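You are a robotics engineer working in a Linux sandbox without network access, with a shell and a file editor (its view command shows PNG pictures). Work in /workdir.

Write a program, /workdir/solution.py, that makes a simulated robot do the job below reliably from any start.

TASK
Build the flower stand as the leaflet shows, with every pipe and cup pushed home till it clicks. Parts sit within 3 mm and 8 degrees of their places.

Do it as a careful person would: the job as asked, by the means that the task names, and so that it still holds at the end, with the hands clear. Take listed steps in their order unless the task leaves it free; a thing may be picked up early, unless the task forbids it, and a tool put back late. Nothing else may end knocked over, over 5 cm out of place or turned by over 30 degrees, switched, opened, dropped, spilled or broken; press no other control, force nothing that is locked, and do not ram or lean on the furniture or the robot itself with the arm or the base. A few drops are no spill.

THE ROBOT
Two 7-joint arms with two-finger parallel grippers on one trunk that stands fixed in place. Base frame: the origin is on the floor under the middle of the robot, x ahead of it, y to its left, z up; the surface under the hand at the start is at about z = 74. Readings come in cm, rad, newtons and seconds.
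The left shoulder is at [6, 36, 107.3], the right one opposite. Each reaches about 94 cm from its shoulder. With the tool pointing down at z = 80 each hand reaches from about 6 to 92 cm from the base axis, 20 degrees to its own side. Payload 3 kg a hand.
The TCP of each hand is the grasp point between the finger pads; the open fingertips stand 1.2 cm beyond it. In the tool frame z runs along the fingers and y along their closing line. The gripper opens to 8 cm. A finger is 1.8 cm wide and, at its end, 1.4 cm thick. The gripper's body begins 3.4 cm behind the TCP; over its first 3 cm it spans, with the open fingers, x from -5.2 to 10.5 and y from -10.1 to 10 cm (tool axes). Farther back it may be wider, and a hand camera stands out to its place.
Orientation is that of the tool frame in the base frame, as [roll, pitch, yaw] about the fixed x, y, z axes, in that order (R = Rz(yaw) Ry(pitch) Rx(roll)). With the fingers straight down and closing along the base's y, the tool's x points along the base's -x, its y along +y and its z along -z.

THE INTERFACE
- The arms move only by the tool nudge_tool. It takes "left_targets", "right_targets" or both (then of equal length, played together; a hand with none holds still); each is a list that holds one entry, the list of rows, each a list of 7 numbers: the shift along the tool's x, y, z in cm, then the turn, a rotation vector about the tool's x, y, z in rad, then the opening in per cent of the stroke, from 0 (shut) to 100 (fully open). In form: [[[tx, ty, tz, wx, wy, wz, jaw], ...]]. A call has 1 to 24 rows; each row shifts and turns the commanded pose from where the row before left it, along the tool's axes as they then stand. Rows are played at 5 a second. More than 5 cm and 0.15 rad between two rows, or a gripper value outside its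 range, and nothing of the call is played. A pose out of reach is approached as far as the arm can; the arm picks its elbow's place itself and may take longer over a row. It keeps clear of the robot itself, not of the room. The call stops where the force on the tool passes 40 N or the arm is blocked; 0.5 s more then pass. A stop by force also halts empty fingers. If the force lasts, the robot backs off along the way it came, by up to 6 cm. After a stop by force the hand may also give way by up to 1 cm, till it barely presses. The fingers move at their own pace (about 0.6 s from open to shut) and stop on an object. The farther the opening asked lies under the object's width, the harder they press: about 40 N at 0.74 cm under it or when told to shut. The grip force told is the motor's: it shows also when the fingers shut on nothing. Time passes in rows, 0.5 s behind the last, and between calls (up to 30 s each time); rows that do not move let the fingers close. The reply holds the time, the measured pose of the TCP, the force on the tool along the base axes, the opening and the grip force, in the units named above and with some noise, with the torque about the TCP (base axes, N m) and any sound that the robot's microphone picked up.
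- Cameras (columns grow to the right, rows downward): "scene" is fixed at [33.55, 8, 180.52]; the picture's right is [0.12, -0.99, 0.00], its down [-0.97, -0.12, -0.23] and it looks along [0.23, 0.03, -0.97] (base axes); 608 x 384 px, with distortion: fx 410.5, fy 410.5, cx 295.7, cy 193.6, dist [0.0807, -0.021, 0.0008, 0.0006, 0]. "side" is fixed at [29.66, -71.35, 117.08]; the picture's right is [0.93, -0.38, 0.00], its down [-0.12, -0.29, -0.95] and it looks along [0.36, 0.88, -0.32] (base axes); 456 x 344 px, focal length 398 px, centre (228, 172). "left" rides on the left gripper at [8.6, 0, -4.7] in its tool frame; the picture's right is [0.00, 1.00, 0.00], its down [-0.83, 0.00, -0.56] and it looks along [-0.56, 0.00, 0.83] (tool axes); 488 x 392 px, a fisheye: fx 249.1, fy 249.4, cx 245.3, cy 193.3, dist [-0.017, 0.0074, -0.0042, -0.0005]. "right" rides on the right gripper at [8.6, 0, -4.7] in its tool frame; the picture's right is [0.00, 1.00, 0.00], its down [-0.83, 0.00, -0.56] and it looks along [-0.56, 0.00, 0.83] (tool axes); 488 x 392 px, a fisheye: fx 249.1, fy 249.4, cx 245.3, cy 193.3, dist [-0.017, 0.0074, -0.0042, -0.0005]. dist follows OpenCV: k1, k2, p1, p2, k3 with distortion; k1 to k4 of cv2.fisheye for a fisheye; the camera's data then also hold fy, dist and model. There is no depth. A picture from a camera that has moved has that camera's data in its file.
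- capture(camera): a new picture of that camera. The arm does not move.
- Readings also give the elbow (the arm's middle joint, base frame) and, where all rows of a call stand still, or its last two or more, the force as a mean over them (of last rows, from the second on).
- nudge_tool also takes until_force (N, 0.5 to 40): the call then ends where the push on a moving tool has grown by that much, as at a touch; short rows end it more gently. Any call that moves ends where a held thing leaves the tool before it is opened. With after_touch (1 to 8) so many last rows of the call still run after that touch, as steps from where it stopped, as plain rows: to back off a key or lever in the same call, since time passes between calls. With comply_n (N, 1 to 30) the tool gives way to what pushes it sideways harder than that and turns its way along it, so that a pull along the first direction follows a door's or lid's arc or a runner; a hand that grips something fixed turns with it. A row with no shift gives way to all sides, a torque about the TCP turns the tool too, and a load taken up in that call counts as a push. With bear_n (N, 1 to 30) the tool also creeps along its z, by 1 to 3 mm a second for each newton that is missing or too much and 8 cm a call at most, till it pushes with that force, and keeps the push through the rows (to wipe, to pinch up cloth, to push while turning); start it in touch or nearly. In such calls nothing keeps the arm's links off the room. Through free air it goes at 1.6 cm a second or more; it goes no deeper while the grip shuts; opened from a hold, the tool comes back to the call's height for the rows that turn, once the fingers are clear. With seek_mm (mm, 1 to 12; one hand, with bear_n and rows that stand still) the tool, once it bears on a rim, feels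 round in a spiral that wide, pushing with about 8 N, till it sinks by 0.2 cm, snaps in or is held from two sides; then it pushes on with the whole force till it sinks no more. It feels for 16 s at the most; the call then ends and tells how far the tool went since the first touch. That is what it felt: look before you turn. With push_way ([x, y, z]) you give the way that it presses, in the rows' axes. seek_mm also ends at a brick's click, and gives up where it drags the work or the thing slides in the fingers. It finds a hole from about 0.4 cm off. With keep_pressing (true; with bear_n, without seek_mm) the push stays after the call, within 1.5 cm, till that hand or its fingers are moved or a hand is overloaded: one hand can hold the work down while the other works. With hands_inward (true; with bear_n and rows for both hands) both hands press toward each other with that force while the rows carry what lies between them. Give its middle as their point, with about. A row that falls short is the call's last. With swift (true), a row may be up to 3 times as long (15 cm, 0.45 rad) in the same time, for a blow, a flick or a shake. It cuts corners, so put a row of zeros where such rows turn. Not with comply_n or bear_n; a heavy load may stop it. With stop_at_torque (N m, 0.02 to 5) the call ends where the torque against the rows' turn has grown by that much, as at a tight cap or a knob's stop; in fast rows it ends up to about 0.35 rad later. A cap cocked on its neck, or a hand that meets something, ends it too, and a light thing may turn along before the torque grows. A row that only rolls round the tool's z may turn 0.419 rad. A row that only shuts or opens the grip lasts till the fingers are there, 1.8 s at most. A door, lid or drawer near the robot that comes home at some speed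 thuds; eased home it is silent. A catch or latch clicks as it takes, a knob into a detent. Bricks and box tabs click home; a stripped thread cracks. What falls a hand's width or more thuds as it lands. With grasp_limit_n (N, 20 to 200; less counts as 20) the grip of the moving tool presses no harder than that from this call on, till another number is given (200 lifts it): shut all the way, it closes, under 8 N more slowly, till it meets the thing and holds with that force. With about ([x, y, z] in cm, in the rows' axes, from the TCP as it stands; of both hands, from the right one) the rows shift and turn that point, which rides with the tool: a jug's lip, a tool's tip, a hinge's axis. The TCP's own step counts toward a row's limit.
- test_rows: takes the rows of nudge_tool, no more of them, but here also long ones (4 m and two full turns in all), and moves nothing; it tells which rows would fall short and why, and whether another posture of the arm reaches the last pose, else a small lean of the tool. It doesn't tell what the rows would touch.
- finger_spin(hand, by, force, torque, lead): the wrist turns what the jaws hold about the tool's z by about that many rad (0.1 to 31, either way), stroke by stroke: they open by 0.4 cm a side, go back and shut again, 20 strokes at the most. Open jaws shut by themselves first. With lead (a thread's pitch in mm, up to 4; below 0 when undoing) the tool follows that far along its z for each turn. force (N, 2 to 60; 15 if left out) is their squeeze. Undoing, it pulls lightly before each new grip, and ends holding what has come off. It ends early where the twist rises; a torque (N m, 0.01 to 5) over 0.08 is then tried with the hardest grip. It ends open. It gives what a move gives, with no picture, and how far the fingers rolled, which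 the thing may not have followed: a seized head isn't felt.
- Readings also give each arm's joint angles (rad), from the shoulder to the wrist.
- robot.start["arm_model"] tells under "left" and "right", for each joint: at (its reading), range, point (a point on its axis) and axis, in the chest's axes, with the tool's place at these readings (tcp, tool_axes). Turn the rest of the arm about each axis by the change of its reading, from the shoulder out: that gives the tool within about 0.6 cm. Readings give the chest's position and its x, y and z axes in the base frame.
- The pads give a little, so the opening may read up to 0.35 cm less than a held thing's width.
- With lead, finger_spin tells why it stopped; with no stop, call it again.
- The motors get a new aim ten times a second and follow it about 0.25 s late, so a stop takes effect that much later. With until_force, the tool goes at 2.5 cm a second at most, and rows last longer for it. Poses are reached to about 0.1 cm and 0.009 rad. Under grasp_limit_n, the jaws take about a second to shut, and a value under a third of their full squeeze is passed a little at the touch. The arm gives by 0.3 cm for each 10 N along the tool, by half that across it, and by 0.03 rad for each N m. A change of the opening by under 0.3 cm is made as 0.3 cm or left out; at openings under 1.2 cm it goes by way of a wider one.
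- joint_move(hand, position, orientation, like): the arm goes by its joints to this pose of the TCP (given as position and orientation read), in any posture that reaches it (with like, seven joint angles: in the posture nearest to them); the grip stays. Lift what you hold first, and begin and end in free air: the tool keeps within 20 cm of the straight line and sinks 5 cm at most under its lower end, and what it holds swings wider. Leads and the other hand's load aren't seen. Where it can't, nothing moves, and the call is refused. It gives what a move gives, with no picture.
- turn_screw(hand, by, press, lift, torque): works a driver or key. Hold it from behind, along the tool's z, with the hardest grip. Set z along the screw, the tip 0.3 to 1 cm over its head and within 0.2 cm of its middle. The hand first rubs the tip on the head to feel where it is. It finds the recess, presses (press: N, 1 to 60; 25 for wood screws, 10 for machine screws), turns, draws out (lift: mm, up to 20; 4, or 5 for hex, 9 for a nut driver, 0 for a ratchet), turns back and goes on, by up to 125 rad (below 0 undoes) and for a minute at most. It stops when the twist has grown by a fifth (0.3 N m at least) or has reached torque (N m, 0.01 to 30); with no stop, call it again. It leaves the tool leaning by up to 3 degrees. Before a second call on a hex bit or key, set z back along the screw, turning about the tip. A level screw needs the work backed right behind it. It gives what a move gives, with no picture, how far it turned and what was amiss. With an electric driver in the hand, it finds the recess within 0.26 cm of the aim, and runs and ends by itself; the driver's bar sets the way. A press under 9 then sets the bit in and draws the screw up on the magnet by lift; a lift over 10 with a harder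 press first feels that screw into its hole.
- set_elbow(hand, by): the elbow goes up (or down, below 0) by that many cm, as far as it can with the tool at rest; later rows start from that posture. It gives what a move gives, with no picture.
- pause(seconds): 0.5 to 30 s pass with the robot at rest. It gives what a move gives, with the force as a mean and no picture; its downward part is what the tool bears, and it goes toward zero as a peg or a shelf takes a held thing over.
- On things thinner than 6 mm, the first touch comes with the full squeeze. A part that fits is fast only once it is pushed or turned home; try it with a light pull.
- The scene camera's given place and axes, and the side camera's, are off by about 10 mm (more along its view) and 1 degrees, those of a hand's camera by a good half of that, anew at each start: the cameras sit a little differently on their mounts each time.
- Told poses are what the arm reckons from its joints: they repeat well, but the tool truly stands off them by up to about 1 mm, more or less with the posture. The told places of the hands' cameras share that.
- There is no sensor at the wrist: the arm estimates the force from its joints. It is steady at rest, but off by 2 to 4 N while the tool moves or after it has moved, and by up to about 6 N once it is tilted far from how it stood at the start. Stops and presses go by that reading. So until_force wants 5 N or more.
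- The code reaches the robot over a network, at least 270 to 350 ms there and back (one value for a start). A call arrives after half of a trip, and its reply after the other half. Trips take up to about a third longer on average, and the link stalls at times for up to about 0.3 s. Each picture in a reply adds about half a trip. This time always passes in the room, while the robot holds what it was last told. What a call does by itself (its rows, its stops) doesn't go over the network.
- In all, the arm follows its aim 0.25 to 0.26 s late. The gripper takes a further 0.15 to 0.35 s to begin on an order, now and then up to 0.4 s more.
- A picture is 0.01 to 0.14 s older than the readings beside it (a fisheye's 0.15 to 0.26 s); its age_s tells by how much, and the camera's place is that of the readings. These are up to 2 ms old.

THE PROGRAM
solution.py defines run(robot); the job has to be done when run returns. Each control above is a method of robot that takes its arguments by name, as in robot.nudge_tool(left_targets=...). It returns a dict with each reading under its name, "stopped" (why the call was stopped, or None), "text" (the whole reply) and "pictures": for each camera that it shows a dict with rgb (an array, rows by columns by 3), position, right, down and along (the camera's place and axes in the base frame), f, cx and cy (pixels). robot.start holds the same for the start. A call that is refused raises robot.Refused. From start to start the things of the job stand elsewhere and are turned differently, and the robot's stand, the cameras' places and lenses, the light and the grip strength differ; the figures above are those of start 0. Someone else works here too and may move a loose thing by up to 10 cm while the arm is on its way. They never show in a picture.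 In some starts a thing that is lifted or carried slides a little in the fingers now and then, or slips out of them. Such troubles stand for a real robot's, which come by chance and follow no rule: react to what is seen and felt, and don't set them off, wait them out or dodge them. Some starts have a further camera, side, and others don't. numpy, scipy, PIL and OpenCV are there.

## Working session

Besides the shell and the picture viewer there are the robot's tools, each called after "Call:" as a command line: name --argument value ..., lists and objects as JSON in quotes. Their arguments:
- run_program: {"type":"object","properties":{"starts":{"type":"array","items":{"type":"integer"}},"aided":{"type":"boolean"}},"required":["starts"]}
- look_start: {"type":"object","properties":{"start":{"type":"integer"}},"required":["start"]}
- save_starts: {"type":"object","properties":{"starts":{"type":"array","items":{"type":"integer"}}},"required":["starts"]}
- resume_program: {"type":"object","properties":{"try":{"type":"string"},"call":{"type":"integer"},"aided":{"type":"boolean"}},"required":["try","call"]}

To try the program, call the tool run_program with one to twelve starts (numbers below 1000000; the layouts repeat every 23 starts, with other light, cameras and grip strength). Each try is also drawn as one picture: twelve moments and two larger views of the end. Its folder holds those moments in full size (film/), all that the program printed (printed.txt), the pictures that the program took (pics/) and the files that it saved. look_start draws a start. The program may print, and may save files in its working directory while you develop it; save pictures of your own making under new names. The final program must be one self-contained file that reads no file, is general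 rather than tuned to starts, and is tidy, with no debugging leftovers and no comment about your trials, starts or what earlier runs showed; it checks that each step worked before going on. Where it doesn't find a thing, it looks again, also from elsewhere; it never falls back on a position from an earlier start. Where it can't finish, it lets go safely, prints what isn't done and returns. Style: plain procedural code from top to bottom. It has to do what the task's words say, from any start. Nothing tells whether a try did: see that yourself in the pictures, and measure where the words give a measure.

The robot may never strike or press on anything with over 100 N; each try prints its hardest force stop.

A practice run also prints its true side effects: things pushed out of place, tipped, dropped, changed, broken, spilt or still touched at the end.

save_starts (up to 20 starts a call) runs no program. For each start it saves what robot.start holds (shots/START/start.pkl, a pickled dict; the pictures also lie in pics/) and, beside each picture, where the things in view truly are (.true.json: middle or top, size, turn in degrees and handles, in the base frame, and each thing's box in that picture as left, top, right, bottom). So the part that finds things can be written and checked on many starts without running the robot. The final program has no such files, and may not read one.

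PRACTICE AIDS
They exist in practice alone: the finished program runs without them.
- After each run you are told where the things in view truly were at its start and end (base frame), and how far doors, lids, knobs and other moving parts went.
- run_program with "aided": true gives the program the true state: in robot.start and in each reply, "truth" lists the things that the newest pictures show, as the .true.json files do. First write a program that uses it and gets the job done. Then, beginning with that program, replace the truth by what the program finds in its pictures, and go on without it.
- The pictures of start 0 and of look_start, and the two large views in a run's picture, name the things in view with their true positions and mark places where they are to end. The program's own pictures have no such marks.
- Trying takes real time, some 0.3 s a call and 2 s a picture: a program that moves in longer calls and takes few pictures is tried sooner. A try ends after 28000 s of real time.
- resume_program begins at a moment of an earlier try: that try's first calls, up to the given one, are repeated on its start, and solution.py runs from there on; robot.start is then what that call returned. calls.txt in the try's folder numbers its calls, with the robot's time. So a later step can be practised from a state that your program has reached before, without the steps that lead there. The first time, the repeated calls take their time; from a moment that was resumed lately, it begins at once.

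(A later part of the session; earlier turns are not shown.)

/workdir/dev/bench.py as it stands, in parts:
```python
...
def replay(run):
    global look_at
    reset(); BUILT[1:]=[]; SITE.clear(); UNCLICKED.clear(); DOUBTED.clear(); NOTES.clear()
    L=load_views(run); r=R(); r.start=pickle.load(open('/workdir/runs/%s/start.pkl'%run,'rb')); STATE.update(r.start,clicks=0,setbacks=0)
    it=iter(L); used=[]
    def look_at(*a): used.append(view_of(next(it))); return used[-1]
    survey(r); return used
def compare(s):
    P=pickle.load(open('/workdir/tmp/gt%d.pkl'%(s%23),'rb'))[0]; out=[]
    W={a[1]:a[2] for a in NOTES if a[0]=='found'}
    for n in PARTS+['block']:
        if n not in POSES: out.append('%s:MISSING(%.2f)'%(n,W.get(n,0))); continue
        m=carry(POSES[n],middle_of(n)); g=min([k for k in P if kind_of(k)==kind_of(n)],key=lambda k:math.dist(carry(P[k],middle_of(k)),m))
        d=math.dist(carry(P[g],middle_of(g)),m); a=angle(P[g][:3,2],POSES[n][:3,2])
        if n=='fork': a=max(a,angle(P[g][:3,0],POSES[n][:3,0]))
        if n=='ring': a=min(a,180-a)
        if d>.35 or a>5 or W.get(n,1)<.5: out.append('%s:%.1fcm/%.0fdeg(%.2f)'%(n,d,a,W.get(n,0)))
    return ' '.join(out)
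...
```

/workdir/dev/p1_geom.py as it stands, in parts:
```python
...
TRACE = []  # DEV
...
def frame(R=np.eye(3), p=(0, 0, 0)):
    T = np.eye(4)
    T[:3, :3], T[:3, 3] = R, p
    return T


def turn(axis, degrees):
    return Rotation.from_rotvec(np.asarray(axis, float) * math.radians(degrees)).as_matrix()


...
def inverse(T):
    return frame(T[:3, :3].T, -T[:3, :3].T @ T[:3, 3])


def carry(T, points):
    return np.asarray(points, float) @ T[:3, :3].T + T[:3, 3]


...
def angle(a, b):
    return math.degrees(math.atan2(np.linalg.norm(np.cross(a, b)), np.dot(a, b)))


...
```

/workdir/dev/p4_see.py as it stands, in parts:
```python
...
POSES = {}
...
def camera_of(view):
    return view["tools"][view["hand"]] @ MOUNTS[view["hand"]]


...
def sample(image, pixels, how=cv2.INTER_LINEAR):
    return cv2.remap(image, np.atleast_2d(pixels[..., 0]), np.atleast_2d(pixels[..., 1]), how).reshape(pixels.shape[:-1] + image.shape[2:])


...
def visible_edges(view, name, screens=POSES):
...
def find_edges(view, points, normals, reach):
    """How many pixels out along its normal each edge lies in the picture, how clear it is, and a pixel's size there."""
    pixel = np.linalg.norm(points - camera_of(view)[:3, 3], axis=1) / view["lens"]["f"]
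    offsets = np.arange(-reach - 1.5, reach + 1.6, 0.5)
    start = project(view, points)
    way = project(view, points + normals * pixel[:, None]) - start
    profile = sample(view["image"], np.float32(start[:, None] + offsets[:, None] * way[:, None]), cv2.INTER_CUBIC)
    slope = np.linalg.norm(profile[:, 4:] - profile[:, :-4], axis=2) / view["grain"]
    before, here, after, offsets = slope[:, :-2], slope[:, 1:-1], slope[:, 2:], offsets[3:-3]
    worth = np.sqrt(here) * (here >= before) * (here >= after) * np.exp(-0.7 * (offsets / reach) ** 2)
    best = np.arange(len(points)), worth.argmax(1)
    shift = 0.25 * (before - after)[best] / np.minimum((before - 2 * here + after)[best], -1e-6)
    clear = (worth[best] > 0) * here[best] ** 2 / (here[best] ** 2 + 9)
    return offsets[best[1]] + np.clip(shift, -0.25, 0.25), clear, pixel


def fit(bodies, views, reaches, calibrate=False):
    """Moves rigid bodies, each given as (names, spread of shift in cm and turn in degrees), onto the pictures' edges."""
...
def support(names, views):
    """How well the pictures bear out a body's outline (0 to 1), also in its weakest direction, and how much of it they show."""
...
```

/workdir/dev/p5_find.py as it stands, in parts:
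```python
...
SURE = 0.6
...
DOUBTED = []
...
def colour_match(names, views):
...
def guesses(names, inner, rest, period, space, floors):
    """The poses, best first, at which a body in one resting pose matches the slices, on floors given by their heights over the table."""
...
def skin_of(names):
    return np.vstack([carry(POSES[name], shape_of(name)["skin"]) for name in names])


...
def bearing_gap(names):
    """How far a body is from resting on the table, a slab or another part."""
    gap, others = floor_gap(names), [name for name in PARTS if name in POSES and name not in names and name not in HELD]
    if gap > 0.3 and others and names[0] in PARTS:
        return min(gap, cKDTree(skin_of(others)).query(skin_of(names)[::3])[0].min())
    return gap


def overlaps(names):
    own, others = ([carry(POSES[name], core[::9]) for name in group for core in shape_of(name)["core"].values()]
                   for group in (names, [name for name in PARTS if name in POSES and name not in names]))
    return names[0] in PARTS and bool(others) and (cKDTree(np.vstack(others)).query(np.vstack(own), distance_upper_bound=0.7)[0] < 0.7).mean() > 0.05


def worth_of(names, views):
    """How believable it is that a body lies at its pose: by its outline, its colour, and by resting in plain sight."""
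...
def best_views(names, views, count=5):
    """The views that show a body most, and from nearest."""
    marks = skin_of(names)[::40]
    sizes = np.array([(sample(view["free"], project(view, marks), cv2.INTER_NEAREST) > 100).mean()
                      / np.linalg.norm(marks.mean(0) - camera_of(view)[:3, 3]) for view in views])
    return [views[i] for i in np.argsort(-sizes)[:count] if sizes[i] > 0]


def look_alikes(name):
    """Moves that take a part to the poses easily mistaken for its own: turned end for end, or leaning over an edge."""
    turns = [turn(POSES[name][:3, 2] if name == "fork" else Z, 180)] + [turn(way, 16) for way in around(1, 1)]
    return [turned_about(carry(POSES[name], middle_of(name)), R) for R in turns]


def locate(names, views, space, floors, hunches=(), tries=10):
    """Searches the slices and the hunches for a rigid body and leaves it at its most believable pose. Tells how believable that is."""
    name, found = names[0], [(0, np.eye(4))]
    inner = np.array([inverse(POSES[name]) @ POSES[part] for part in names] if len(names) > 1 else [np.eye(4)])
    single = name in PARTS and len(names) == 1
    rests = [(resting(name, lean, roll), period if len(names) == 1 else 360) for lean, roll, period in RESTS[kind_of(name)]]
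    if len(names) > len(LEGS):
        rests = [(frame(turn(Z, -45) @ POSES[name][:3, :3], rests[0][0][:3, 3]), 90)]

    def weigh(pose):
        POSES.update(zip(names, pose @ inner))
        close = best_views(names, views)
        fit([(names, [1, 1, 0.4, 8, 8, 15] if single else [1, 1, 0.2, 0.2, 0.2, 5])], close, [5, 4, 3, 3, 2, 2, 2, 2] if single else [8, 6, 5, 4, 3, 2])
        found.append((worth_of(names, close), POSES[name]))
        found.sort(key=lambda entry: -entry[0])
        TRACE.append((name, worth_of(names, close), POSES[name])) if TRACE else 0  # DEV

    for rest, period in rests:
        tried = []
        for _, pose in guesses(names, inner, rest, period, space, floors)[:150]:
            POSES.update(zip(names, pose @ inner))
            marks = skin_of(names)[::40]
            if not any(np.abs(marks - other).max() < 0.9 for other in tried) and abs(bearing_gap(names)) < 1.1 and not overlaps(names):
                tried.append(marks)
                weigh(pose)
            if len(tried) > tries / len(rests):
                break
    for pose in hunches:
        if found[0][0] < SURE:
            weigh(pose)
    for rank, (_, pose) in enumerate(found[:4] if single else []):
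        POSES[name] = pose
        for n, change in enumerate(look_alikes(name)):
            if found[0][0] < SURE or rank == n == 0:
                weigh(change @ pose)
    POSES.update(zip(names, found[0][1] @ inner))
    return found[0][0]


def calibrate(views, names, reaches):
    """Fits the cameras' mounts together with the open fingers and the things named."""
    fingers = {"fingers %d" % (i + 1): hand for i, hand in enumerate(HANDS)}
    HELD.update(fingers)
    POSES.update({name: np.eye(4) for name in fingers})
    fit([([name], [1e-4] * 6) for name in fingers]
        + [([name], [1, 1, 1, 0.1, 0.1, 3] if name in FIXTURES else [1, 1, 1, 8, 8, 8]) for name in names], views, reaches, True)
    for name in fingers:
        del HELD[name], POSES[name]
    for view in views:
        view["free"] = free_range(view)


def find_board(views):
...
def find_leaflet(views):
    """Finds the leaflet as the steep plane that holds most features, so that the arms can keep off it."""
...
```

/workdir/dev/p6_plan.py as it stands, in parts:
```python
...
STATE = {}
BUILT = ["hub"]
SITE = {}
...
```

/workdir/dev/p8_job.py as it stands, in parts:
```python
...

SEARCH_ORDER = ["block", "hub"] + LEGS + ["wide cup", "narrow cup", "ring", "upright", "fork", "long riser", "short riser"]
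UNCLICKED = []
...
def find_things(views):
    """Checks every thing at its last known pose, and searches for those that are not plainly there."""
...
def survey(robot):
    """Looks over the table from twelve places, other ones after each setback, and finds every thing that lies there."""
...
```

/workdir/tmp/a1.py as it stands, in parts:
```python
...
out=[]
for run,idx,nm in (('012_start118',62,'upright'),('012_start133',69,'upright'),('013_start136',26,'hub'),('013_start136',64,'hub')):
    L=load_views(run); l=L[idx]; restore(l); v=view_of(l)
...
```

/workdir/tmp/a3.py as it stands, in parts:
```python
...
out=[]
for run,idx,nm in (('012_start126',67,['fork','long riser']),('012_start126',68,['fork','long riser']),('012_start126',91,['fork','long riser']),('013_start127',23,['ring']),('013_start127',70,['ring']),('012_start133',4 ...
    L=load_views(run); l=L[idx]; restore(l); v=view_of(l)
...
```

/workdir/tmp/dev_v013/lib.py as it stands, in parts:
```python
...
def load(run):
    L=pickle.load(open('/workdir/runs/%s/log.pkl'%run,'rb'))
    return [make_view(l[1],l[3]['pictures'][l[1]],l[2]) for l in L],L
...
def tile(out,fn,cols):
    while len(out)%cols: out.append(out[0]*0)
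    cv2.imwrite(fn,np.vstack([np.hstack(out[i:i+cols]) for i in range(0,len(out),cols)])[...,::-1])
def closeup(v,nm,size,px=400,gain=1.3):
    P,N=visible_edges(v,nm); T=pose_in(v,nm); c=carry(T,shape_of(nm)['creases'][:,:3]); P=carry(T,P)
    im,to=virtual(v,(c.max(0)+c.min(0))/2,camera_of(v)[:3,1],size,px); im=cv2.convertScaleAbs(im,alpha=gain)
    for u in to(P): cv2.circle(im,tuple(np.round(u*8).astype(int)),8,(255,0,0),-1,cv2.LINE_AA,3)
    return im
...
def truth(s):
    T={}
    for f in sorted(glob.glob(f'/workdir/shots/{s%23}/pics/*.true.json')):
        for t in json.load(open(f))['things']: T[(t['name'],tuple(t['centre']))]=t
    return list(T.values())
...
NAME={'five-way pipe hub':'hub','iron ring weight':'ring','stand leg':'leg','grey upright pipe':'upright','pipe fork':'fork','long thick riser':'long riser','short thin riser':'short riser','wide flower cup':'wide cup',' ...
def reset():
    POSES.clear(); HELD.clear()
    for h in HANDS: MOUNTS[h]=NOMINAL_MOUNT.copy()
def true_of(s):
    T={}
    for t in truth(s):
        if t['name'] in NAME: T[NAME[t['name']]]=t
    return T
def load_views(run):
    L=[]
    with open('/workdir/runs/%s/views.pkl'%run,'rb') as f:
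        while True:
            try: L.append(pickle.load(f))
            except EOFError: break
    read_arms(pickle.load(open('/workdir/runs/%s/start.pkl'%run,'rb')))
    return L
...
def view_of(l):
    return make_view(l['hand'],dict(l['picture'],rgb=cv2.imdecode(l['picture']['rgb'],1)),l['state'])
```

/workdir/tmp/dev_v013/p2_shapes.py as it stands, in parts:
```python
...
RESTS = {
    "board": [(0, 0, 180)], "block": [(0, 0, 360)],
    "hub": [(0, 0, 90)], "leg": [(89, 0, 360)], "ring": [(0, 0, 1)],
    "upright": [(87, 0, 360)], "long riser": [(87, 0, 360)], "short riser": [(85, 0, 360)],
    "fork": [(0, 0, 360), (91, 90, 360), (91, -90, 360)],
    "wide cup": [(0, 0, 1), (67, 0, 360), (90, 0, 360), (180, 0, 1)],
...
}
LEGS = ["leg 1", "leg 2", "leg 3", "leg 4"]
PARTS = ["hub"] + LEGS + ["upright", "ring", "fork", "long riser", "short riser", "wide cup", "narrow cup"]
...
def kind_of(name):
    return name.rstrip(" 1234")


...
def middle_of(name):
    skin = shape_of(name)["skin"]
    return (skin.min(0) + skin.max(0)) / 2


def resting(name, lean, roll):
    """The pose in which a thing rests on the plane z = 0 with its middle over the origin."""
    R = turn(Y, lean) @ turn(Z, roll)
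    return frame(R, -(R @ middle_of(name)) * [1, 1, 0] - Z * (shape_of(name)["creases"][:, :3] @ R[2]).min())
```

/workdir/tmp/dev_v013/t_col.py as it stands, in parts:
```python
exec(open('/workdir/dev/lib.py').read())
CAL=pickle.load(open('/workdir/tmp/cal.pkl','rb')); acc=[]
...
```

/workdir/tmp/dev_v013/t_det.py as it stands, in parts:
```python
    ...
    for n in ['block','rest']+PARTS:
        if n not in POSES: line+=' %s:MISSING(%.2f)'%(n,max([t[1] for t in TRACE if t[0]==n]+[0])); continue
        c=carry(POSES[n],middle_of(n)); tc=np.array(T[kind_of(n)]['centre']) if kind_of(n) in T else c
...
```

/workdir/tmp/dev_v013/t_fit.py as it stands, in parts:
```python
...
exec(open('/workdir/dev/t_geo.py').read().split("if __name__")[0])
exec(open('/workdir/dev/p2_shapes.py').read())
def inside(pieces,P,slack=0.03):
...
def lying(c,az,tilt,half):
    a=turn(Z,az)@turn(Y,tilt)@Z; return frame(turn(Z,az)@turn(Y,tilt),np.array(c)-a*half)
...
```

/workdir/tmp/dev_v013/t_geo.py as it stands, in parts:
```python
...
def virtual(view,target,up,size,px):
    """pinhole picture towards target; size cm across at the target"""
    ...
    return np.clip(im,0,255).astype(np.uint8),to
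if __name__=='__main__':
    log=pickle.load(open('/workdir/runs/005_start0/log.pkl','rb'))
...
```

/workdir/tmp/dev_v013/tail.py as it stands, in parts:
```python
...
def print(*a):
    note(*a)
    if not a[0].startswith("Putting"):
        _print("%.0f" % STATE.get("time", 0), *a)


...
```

```bash
cd /workdir/dev; cat > ../tmp/a7.py <<'E'
__name__='x'
exec(open('/workdir/dev/bench.py').read())
out=[]
for run,nm in (('013_start136','hub'),('012_start118','upright'),('012_start124','long riser'),('012_start133','upright')):
    TRACE[:]=[('',0,0)]; views=replay(run)[-12:]; s=int(run.split('start')[1])
    G=pickle.load(open('/workdir/tmp/gt%d.pkl'%(s%23),'rb'))[0][nm]; gm=carry(G,middle_of(nm))
    print(run,nm,'gt',gm,angle(G[:3,2],Z),true_of(s)[nm])
    print('  ',['%.2f@%.1f/%.0f'%(w,math.dist(carry(P,middle_of(nm)),gm),angle(P[:3,2],G[:3,2])) for n,w,P in TRACE if n==nm])
    found=POSES.get(nm); POSES[nm]=G; close=best_views([nm],views); print('   at gt',worth_of([nm],close),support([nm],close),colour_match([nm],close),bearing_gap([nm]))
    fit([([nm],[1,1,.4,8,8,15])],close,[5,4,3,3,2,2,2,2]); print('   refit',worth_of([nm],close),support([nm],close),colour_match([nm],close),bearing_gap([nm]),carry(POSES[nm],middle_of(nm)))
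    out+=[closeup(v,nm,16,320,1) for v in (close*3)[:4]]
    POSES[nm]=found; out+=[closeup(v,nm,16,320,1) for v in best_views([nm],views)[:1]]
tile(out,'../tmp/a.png',5)
E
python3 ../tmp/a7.py
```

```text
013_start136 hub gt [51.59 23.27 77.27] 16.3972890405302 {'name': 'five-way pipe hub', 'centre': [51.6, 23.2, 77.3], 'size': [7.2, 7.2, 5.6], 'yaw': 114.0, 'tilt': 17, 'foot_top_z': [73.2, 81.4], 'box': [149, 181, 181, 212]}
   ['0.36@0.6/13', '0.30@1.8/14', '0.20@55.5/18', '0.20@56.7/14', '0.27@2.4/13', '0.18@56.5/19', '0.26@3.1/21', '0.08@38.1/12', '0.15@2.5/19', '0.24@37.9/20', '0.14@21.6/12', '0.36@0.7/15', '0.34@0.6/16', '0.30@0.6/22', '0.25@0.6/25', '0.33@0.5/22', '0.32@0.6/18', '0.33@0.6/7', '0.31@0.5/3', '0.31@0.6/11', '0.31@1.8/19', '0.26@1.8/21', '0.07@1.8/26', '0.12@1.8/30', '0.00@1.8/29', '0.09@1.9/21', '0.31@1.8/14', '0.29@1.8/4', '0.27@1.8/11', '0.27@2.4/16', '0.27@2.4/17', '0.25@2.4/23', '0.26@2.3/29', '0.25@2.4/27', '0.27@2.4/18', '0.26@2.5/11', '0.28@2.4/3', '0.28@2.4/8', '0.22@3.1/18', '0.24@3.2/26', '0.26@3.3/32', '0.26@3.2/34', '0.25@3.3/31', '0.26@3.1/25', '0.18@3.1/13', '0.18@3.1/9', '0.21@3.1/16']
   at gt 0.6794771552085876 (0.7330612081346715, 1095) 0.8538075 0.049313024269778793
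   refit 0.7071701288223267 (0.7622973961871368, 1094) 0.8553655 0.04243918800342783 [51.57 23.24 77.25]
012_start118 upright gt [ 52.48 -25.61  75.97] 88.8708431338918 {'name': 'grey upright pipe', 'centre': [52.4, -25.5, 75.7], 'size': [2.7, 2.7, 9.3], 'yaw': 131.0, 'tilt': 78, 'foot_top_z': [73.2, 78.2], 'box': [292, 153, 324, 173]}
   ['0.32@36.2/64', '0.33@1.7/16', '0.19@13.0/171', '0.20@34.3/79', '0.22@0.8/170', '0.45@37.4/96', '0.16@68.7/89', '0.21@15.4/177', '0.09@58.9/91', '0.20@13.4/154', '0.24@100.1/2', '0.37@37.3/86', '0.00@37.6/91', '0.18@37.4/100', '0.44@37.3/97', '0.46@37.4/94', '0.46@37.3/91', '0.46@37.4/91', '0.46@37.3/96', '0.44@37.2/98', '0.03@1.6/164', '0.31@1.7/17', '0.26@1.7/17', '0.01@1.7/18', '0.08@1.7/17', '0.32@1.7/16', '0.30@1.7/20', '0.00@1.7/26', '0.00@1.7/24', '0.20@36.0/116', '0.00@36.4/66', '0.12@36.4/66', '0.19@36.4/66', '0.29@36.0/67', '0.25@36.3/62', '0.22@36.4/65', '0.00@36.5/67', '0.00@36.4/69', '0.24@100.3/175', '0.01@100.5/10', '0.23@100.3/1', '0.21@100.2/8', '0.20@100.3/4', '0.00@100.5/11', '0.00@100.4/16', '0.00@100.4/17', '0.00@100.4/16']
   at gt 0.3205716907978058 (0.3958914186235382, 410) 0.619493 0.02830944868948676
   refit 0.3514360189437866 (0.4338153443321617, 466) 0.62021023 -0.1894635721870344 [ 52.36 -25.51  75.98]
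012_start124 long riser gt [ 61.54 -35.72  75.17] 86.72074635517093 {'name': 'long thick riser', 'centre': [61.3, -35.6, 75.2], 'size': [2.7, 2.7, 9.8], 'yaw': -95.0, 'tilt': 87, 'foot_top_z': [73.1, 77.4], 'box': [245, 150, 278, 163]}
   ['0.13@94.9/95', '0.53@59.5/101', '0.20@98.7/169', '0.41@26.4/6', '0.00@68.9/81', '0.16@98.4/8', '0.10@43.2/104', '0.00@69.8/81', '0.46@0.2/2', '0.19@13.1/80', '0.00@22.4/167', '0.42@59.6/81', '0.21@59.7/96', '0.33@59.7/99', '0.42@59.5/101', '0.13@59.5/102', '0.00@59.5/97', '0.00@59.4/92', '0.19@59.5/99', '0.52@59.6/102', '0.15@0.1/174', '0.52@0.1/0', '0.13@0.1/12', '0.08@0.1/13', '0.17@0.1/12', '0.52@0.1/1', '0.44@0.2/5', '0.41@0.2/6', '0.45@0.2/5', '0.00@26.1/175', '0.43@26.4/6', '0.49@26.3/9', '0.22@26.3/14', '0.48@26.3/9', '0.43@26.4/6', '0.40@26.3/9', '0.32@26.4/10', '0.36@26.4/6', '0.19@98.6/10', '0.20@98.7/170', '0.21@98.7/169', '0.22@98.9/169', '0.21@98.8/170', '0.21@98.7/170', '0.18@98.6/174', '0.05@98.8/169', '0.19@98.7/174']
   at gt 0.34013625979423523 (0.39433676399251477, 485) 0.7251055 -0.07219170511312711
   refit 0.5208902359008789 (0.6098226441743579, 485) 0.7083335 -0.1841371389755153 [ 61.3  -35.75  75.09]
012_start133 upright gt [ 57.86 -20.91  75.92] 93.6500114370599 {'name': 'grey upright pipe', 'centre': [58.1, -20.7, 75.8], 'size': [2.7, 2.7, 9.3], 'yaw': 129.0, 'tilt': 96, 'foot_top_z': [73.6, 78.0], 'box': [283, 142, 314, 153]}
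   ['0.34@0.6/11', '0.03@1.3/170', '0.29@93.7/141', '0.20@7.1/69', '0.22@66.3/134', '0.00@60.6/147', '0.29@93.9/139', '0.00@12.4/49', '0.17@15.2/24', '0.18@19.6/133', '0.20@12.5/135', '0.31@0.5/178', '0.29@0.7/15', '0.34@0.6/10', '0.34@0.5/8', '0.31@0.6/2', '0.34@0.5/9', '0.35@0.6/11', '0.28@0.8/16', '0.27@0.8/17', '0.31@94.2/40', '0.12@94.3/132', '0.28@94.0/144', '0.08@93.9/148', '0.28@94.0/144', '0.13@94.3/132', '0.09@94.3/131', '0.07@94.3/130', '0.10@94.3/131', '0.31@94.2/40', '0.23@94.2/135', '0.28@93.9/145', '0.09@93.9/148', '0.21@93.8/148', '0.23@94.2/135', '0.12@94.3/132', '0.11@94.3/132', '0.10@94.3/131', '0.23@66.2/46', '0.23@66.3/133', '0.24@66.3/131', '0.30@66.6/132', '0.26@66.7/134', '0.25@66.8/134', '0.27@66.6/134', '0.28@66.5/134', '0.24@66.4/132']
   at gt 0.2591824089630594 (0.44787240229504843, 452) 0.42118138 -0.5113668237386377
   refit 0.35059784247696385 (0.5072945846699899, 455) 0.42841673 -0.41940228887078207 [ 57.96 -20.75  75.89]
```

View /workdir/tmp/a.png

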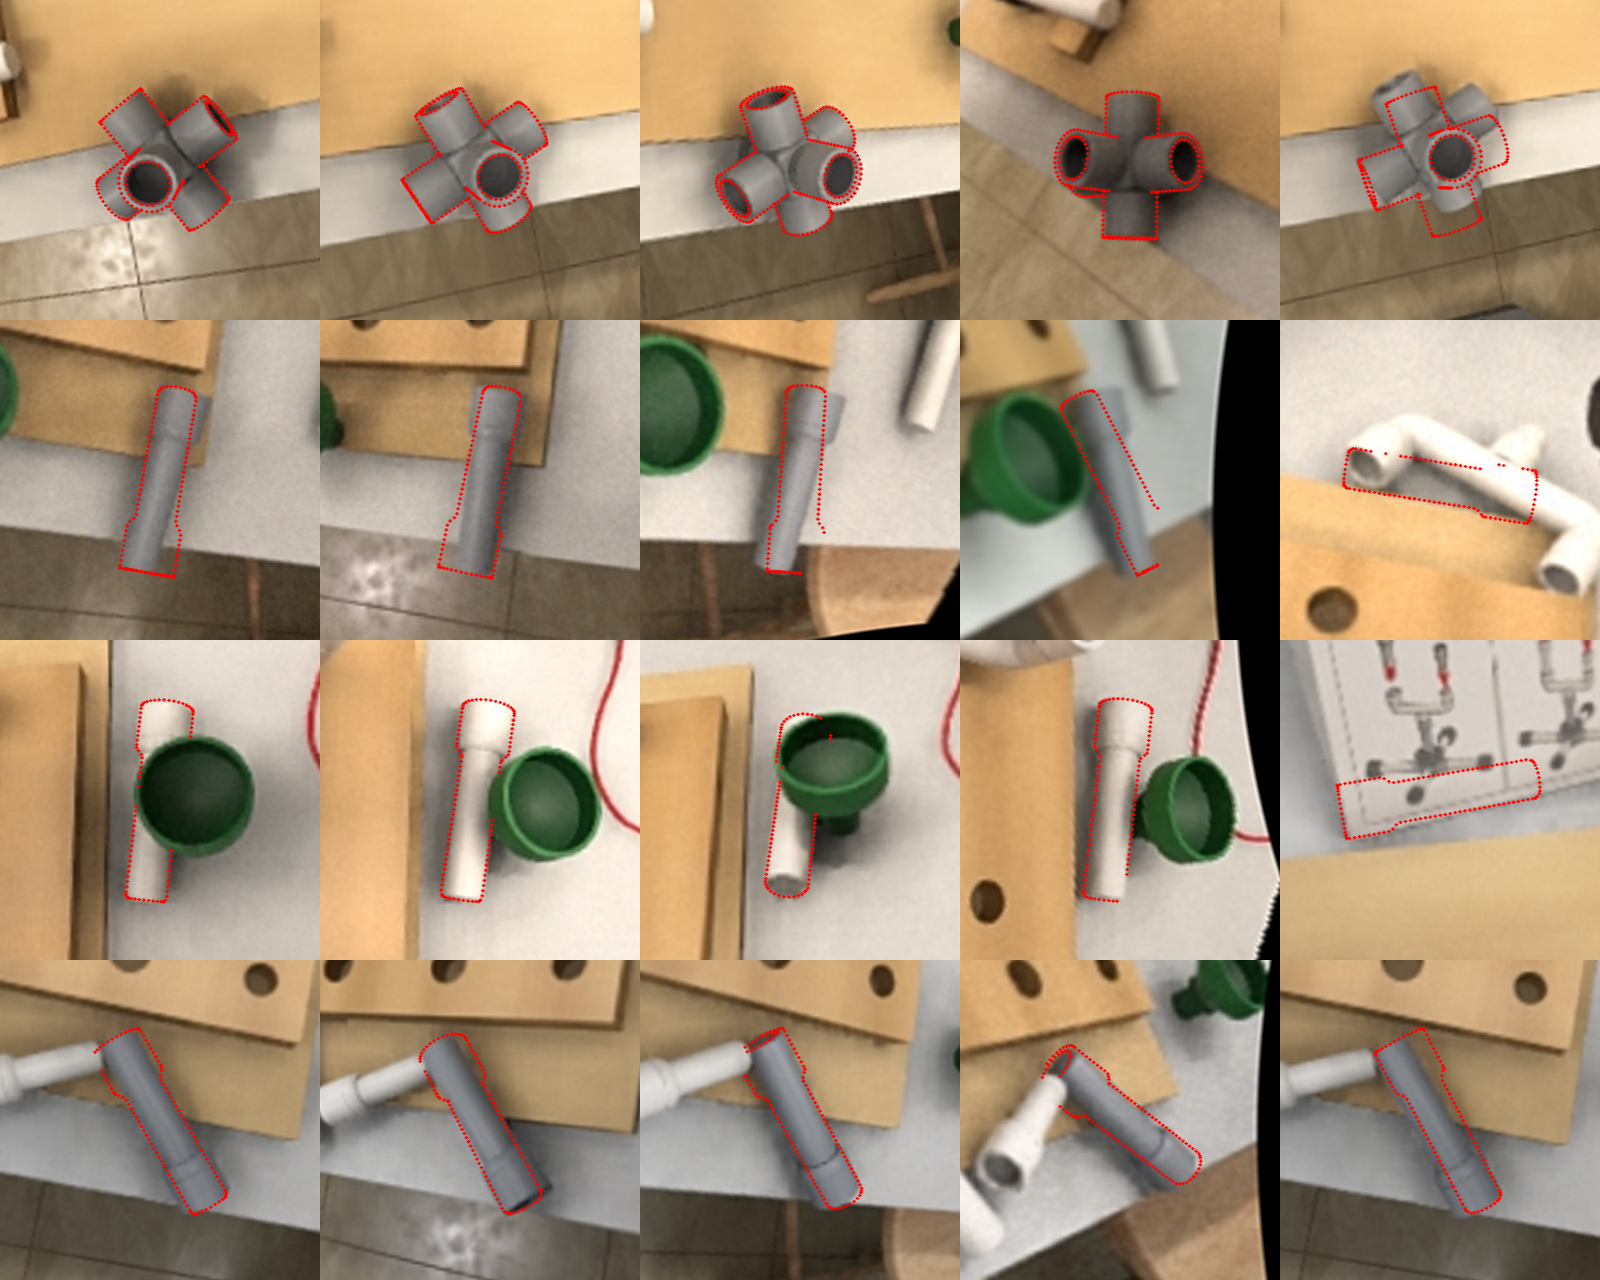

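```bash
cd /workdir/dev; python3 - <<'E'
def sub(fn,a,b,n=1):
    s=open(fn).read(); assert s.count(a)>=1,(fn,a); assert n==0 or s.count(a)==n,(fn,a,s.count(a)); open(fn,'w').write(s.replace(a,b))
sub('p4_see.py','''    clear = (worth[best] > 0) * here[best] ** 2 / (here[best] ** 2 + 9)
    return''','''    spot, tangent = start + offsets[best[1], None] * way, way[:, ::-1] * [1, -1]
    ends = sample(view["image"], np.float32([spot + 1.5 * tangent, spot - 1.5 * tangent]))
    crossing = np.maximum(((ends[0] - ends[1]) ** 2).sum(1) / view["grain"] ** 2 - 3, 0)
    clear = (worth[best] > 0) * here[best] ** 2 / (here[best] ** 2 + 9 + 2 * crossing)
    return''')
s=open('p5_find.py').read()
a=s.index('def locate('); b=s.index('def calibrate(')
s=s[:a]+'''def locate(names, views, space, floors, hunches=(), tries=10):
    """Searches the slices and the hunches for a rigid body and leaves it at its most believable pose. Tells how believable that is."""
    name, found = names[0], [(0, np.eye(4))]
    inner = np.array([inverse(POSES[name]) @ POSES[part] for part in names] if len(names) > 1 else [np.eye(4)])
    single = name in PARTS and len(names) == 1
    rests = [(resting(name, lean, roll), period if len(names) == 1 else 360) for lean, roll, period in RESTS[kind_of(name)]]
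    if len(names) > len(LEGS):
        rests = [(frame(turn(Z, -45) @ POSES[name][:3, :3], rests[0][0][:3, 3]), 90)]

    def weigh(pose):
        POSES.update(zip(names, pose @ inner))
        close = best_views(names, views)
        fit([(names, [1, 1, 0.4, 8, 8, 15] if single else [1, 1, 0.2, 0.2, 0.2, 5])], close, [5, 4, 3, 3, 2, 2, 2, 2] if single else [8, 6, 5, 4, 3, 2])
        found.append((worth_of(names, close), POSES[name]))
        TRACE.append((name, *found[-1])) if TRACE else 0  # DEV
        found.sort(key=lambda entry: -entry[0])

    def search(rest, period, count):
        tried = []
        for _, pose in guesses(names, inner, rest, period, space, floors)[:150]:
            POSES.update(zip(names, pose @ inner))
            marks = skin_of(names)[::40]
            if not any(np.abs(marks - other).max() < 0.9 for other in tried) and abs(bearing_gap(names)) < 1.1 and not overlaps(names):
                tried.append(marks)
                weigh(pose)
            if len(tried) > count:
                break

    for rest, period in rests:
        search(rest, period, tries / len(rests))
    for pose in hunches:
        if found[0][0] < SURE:
            weigh(pose)
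    for lean, roll in LEANS[kind_of(name)] if single else []:
        if found[0][0] < SURE:
            search(resting(name, lean, roll), 360, 4)
    for rank, (_, pose) in enumerate(found[:3] if single else []):
        POSES[name] = pose
        for n, change in enumerate(look_alikes(name)):
            if found[0][0] < SURE or rank == n == 0:
                weigh(change @ pose)
    POSES.update(zip(names, found[0][1] @ inner))
    return found[0][0]


'''+s[b:]
open('p5_find.py','w').write(s)
sub('p2_shapes.py','''LEGS = [''','''# Further leans and rolls, for a part that lies over an edge or on another thing.
LEANS = {
    "hub": [(17, 0), (20, 45), (60, 45), (180, 0)], "ring": [(12, 0), (25, 0)], "fork": [(78, 90), (78, -90), (103, 90), (103, -90)],
    **{name: [(77, 0), (98, 0), (66, 0), (109, 0)] for name in ("leg", "upright", "long riser", "short riser")},
    **{name: [(55, 0), (80, 0), (103, 0), (165, 0)] for name in ("wide cup", "narrow cup")},
}
LEGS = [''')
E
cat > bench.py <<'E'
# replays the first survey of recorded runs and compares with the true layout
exec(open('/workdir/dev/lib.py').read())
import os
NOTES=[]
def note(*a): NOTES.append(a)
class R: pass
def park(*a): pass
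def choose_site(): pass
def replay(run):
    global look_at
    reset(); BUILT[1:]=[]; SITE.clear(); UNCLICKED.clear(); DOUBTED.clear(); NOTES.clear(); TRACE[:]=[('',0,0)]
    if run<'011':
        views,L=load(run); find_board(views); calibrate(views,['board'],[8,6,4,3,2,2]); find_leaflet(views); STATE['clicks']=0; find_things(views)
        calibrate(views,[n for n in POSES if n!='leaflet'],[3,2,2,2]); return views
    L=load_views(run); r=R(); r.start=pickle.load(open('/workdir/runs/%s/start.pkl'%run,'rb')); STATE.update(r.start,clicks=0,setbacks=0)
    it=iter(L); used=[]
    def look_at(*a): used.append(view_of(next(it))); return used[-1]
    survey(r); return used
def compare(s):
    out=[]; T=[(NAME[t['name']],t) for t in truth(s) if t['name'] in NAME]
    W={a[1]:a[2] for a in NOTES if a[0]=='found'}; worst=(0,'')
    for n in PARTS+['block']:
        ts=[t for k,t in T if k==kind_of(n)]
        if not ts: out.append(n+':?'); continue
        worst=max([worst]+[(w,n) for k,w,P in TRACE if k==n and min(math.dist(t['centre'],carry(P,middle_of(n))) for t in ts)>3.5])
        if n not in POSES: out.append('%s:MISSING(%.2f)'%(n,W.get(n,0))); continue
        m=carry(POSES[n],middle_of(n)); t=min(ts,key=lambda t:math.dist(t['centre'],m))
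        d=math.dist(t['centre'],m); a=abs(angle(POSES[n][:3,2],Z)-t['tilt'])
        if n=='ring': a=min(a,180-a)
        if d>.45 or a>3.5 or W.get(n,1)<.5: out.append('%s:%.1fcm/%.0fdeg(%.2f)'%(n,d,a,W.get(n,0)))
    return 'false %.2f %s | '%worst+' '.join(out)
if __name__=='__main__':
    for run in sorted(os.listdir('/workdir/runs')):
        if run>='009' and any(re_ in run for re_ in sys.argv[1:]) and (os.path.exists('/workdir/runs/%s/views.pkl'%run) or run<'011'):
            t=time.time()
            try: replay(run)
            except RuntimeError as e: print(e)
            s=int(run.split('start')[1]); print(run,s%23,'%.0fs'%(time.time()-t),compare(s),flush=True)
E
(python3 bench.py 012_ 009_ > ../tmp/b1.txt 2>&1 &) ; timeout 560 python3 bench.py 011_ 013_ 010_; cat ../tmp/b1.txt
```

```text
010_start12 12 53s false 0.24 block | hub:0.1cm/0deg(0.49) short riser:0.1cm/2deg(0.46)
010_start13 13 42s false 0.39 long riser | fork:0.1cm/1deg(0.48)
010_start14 14 43s false 0.40 short riser | 
010_start15 15 45s false 0.33 long riser | 
010_start16 16 45s false 0.36 short riser | fork:0.2cm/0deg(0.45)
010_start17 17 42s false 0.39 short riser | long riser:45.2cm/2deg(0.39) wide cup:0.4cm/4deg(0.58)
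I do not see the upright.
010_start18 18 47s false 0.37 long riser | upright:MISSING(0.29)
010_start19 19 50s false 0.33 fork | fork:0.3cm/0deg(0.45) short riser:0.2cm/0deg(0.48)
010_start20 20 45s false 0.31 long riser | fork:0.1cm/0deg(0.50)
010_start21 21 48s false 0.31 long riser | hub:0.1cm/0deg(0.49) upright:0.2cm/3deg(0.44) ring:0.1cm/5deg(0.78)
010_start22 22 52s false 0.34 hub | short riser:0.2cm/2deg(0.45)
011_start0 0 33s false 0.34 wide cup | fork:0.1cm/0deg(0.47)
009_start0 0 40s false 0.28 wide cup | fork:0.2cm/0deg(0.50)
009_start1 1 50s false 0.44 short riser | fork:71.2cm/93deg(0.35) short riser:0.3cm/2deg(0.48)
009_start10 10 37s false 0.32 short riser | 
009_start11 11 53s false 0.30 long riser | 
009_start2 2 31s false 0.36 long riser | wide cup:0.3cm/4deg(0.62)
009_start3 3 38s false 0.35 long riser | upright:0.9cm/25deg(0.33) long riser:0.5cm/0deg(0.47) short riser:0.2cm/0deg(0.41)
009_start4 4 61s false 0.31 long riser | upright:0.3cm/1deg(0.42) ring:0.3cm/4deg(0.69) short riser:0.4cm/0deg(0.39) wide cup:0.3cm/4deg(0.60)
009_start5 5 35s false 0.37 short riser | ring:0.2cm/4deg(0.80)
009_start6 6 44s false 0.31 fork | upright:0.1cm/1deg(0.45) fork:0.0cm/0deg(0.47) short riser:0.3cm/15deg(0.39)
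009_start7 7 38s false 0.34 long riser | 
009_start8 8 45s false 0.34 long riser | hub:0.1cm/0deg(0.49) ring:0.3cm/4deg(0.70)
009_start9 9 66s false 0.34 narrow cup | leg 3:0.5cm/0deg(0.58) upright:0.2cm/1deg(0.50) fork:0.2cm/1deg(0.46) long riser:65.3cm/0deg(0.32)
```

```bash
cd /workdir/dev; timeout 400 python3 bench.py 011_start2 011_start7 013_; tail -8 ../tmp/b1.txt
```

```text
011_start2 2 33s false 0.32 long riser | 
011_start7 7 34s false 0.27 fork | 
013_start119 4 36s false 0.26 fork | upright:0.1cm/1deg(0.49) short riser:0.2cm/1deg(0.48)
013_start127 12 46s false 0.31 upright | 
013_start135 20 42s false 0.26 wide cup | 
013_start136 21 40s false 0.27 fork | 
009_start8 8 45s false 0.34 long riser | hub:0.1cm/0deg(0.49) ring:0.3cm/4deg(0.70)
009_start9 9 66s false 0.34 narrow cup | leg 3:0.5cm/0deg(0.58) upright:0.2cm/1deg(0.50) fork:0.2cm/1deg(0.46) long riser:65.3cm/0deg(0.32)
012_start116 1 38s false 0.30 wide cup | 
I do not see the upright.
012_start118 3 46s false 0.28 block | upright:MISSING(0.26) short riser:0.0cm/2deg(0.43)
012_start120 5 27s false 0.27 long riser | 
012_start124 9 43s false 0.37 long riser | long riser:0.2cm/0deg(0.38)
012_start126 11 66s false 0.33 long riser | fork:0.2cm/1deg(0.50)
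```

```bash
cd /workdir/dev; tail -3 ../tmp/b1.txt; cat > ../tmp/a7.py <<'E'
__name__='x'
exec(open('/workdir/dev/bench.py').read())
out=[]
for run,nm,flip in (('012_start118','upright',1),('012_start133','upright',1),('012_start124','long riser',0),('012_start118','short riser',0)):
    views=replay(run)[-12:]; s=int(run.split('start')[1]); t=true_of(s)[nm]
    G=pickle.load(open('/workdir/tmp/gt%d.pkl'%(s%23),'rb'))[0][nm]; az=math.degrees(math.atan2(G[1,2],G[0,2]))+180*flip
    G=lying(t['centre'],az,t['tilt'],middle_of(nm)[2]); gm=np.array(t['centre'])
    print(run,nm,['%.2f@%.1f/%.0f'%(w,math.dist(carry(P,middle_of(nm)),gm),angle(P[:3,2],G[:3,2])) for n,w,P in TRACE if n==nm and math.dist(carry(P,middle_of(nm)),gm)<4])
    POSES[nm]=G; close=best_views([nm],views); print('   at gt',worth_of([nm],close),support([nm],close),colour_match([nm],close),bearing_gap([nm]))
    fit([([nm],[1,1,.4,8,8,15])],close,[5,4,3,3,2,2,2,2]); print('   refit',worth_of([nm],close),[np.round(support([nm],[v]),2) for v in close],colour_match([nm],close),bearing_gap([nm]),carry(POSES[nm],middle_of(nm)))
    for v in (close*3)[:5]:
        P,N=visible_edges(v,nm); T=POSES[nm]; P=carry(T,P); im,to=virtual(v,gm,camera_of(v)[:3,1],14,330)
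        if len(P):
            miss,clear,px=find_edges(v,P,N@T[:3,:3].T,2); g=clear*np.exp(-.5*miss**2)
            for u,k in zip(to(P),g): cv2.circle(im,tuple(np.round(u*8).astype(int)),10,(int(255*(1-k)),int(200*k),0),-1,cv2.LINE_AA,3)
        out.append(im)
tile(out,'../tmp/a.png',5)
E
python3 ../tmp/a7.py
```

```text
012_start124 9 43s false 0.37 long riser | long riser:0.2cm/0deg(0.38)
012_start126 11 66s false 0.33 long riser | fork:0.2cm/1deg(0.50)
012_start131 16 44s false 0.29 short riser | fork:0.2cm/0deg(0.46)
I do not see the upright.
012_start118 upright ['0.21@1.8/160', '0.18@0.6/12', '0.22@1.7/12', '0.19@1.7/20', '0.05@2.1/42']
   at gt 0.25367271900177 (0.33803740659024684, 472) 0.500856 -0.18043620618836087
   refit 0.38843676447868347 [array([  0.47, 104.  ]), array([  0.61, 131.  ]), array([  0.35, 106.  ]), array([  0.38, 104.  ]), array([ 0.48, 53.  ])] 0.50702864 -0.2908635367597867 [ 52.35 -25.54  75.65]
I do not see the upright.
012_start133 upright ['0.25@0.6/177', '0.05@1.3/12', '0.09@0.5/21', '0.15@1.4/163', '0.20@1.3/157', '0.15@0.5/167', '0.15@1.5/11', '0.16@1.6/160', '0.12@1.6/160', '0.22@1.4/18', '0.22@0.4/10', '0.22@0.7/173', '0.25@0.6/175', '0.24@0.6/176', '0.24@0.6/174', '0.24@0.5/177', '0.25@0.5/178', '0.21@0.8/173', '0.20@0.8/173', '0.08@1.1/154', '0.19@1.6/29', '0.21@1.4/19', '0.17@1.2/11', '0.22@1.2/15', '0.26@1.0/14', '0.23@1.2/16', '0.18@1.3/26', '0.19@1.5/30', '0.17@1.5/28', '0.17@1.3/153', '0.19@1.4/156', '0.19@1.4/156', '0.19@1.4/157', '0.21@1.4/159', '0.20@1.2/159', '0.14@1.2/154', '0.13@1.2/152']
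   at gt 0.4097502529621124 (0.5278309166630043, 455) 0.5525816 8.341445683868187e-05
   refit 0.4094151556491852 [array([  0.54, 107.  ]), array([  0.65, 132.  ]), array([  0.35, 111.  ]), array([  0.42, 104.  ])] 0.5442617 -0.01812270490654555 [ 58.09 -20.69  75.81]
012_start124 long riser ['0.38@0.2/1', '0.11@0.3/175', '0.36@0.2/2', '0.17@0.3/11', '0.29@0.3/8', '0.34@0.3/7', '0.36@0.2/3', '0.33@0.2/5', '0.31@0.2/6', '0.34@0.2/5']
   at gt 0.2940302789211273 (0.34140167723352566, 494) 0.72248894 -0.034047880783091955
   refit 0.3829488754272461 [array([ 0.54, 83.  ]), array([  0.39, 102.  ]), array([ 0.56, 79.  ]), array([  0.21, 103.  ]), array([  0.25, 114.  ])] 0.70812833 -0.1810728936244459 [ 61.28 -35.76  75.13]
I do not see the upright.
012_start118 short riser ['0.38@0.4/7', '0.24@0.7/170', '0.26@1.0/163', '0.25@0.6/169', '0.39@0.4/8', '0.43@0.2/3', '0.41@0.3/3', '0.43@0.2/2', '0.39@0.4/7', '0.40@0.4/7', '0.40@0.4/8', '0.41@0.4/8', '0.29@1.0/24', '0.22@0.7/160', '0.20@0.8/159', '0.20@0.8/157', '0.18@0.6/160', '0.27@0.7/168', '0.28@0.7/170', '0.28@0.7/170', '0.29@0.7/170']
   at gt 0.4241228699684143 (0.43089875466527877, 460) 0.96855 -0.050524497529863766
   refit 0.4535568952560425 [array([  0.52, 102.  ]), array([  0.36, 101.  ]), array([  0.41, 111.  ]), array([  0.28, 103.  ]), array([ 0.27, 46.  ])] 0.9501425 -0.2325385521865968 [ 74.8  -30.31  74.91]
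```

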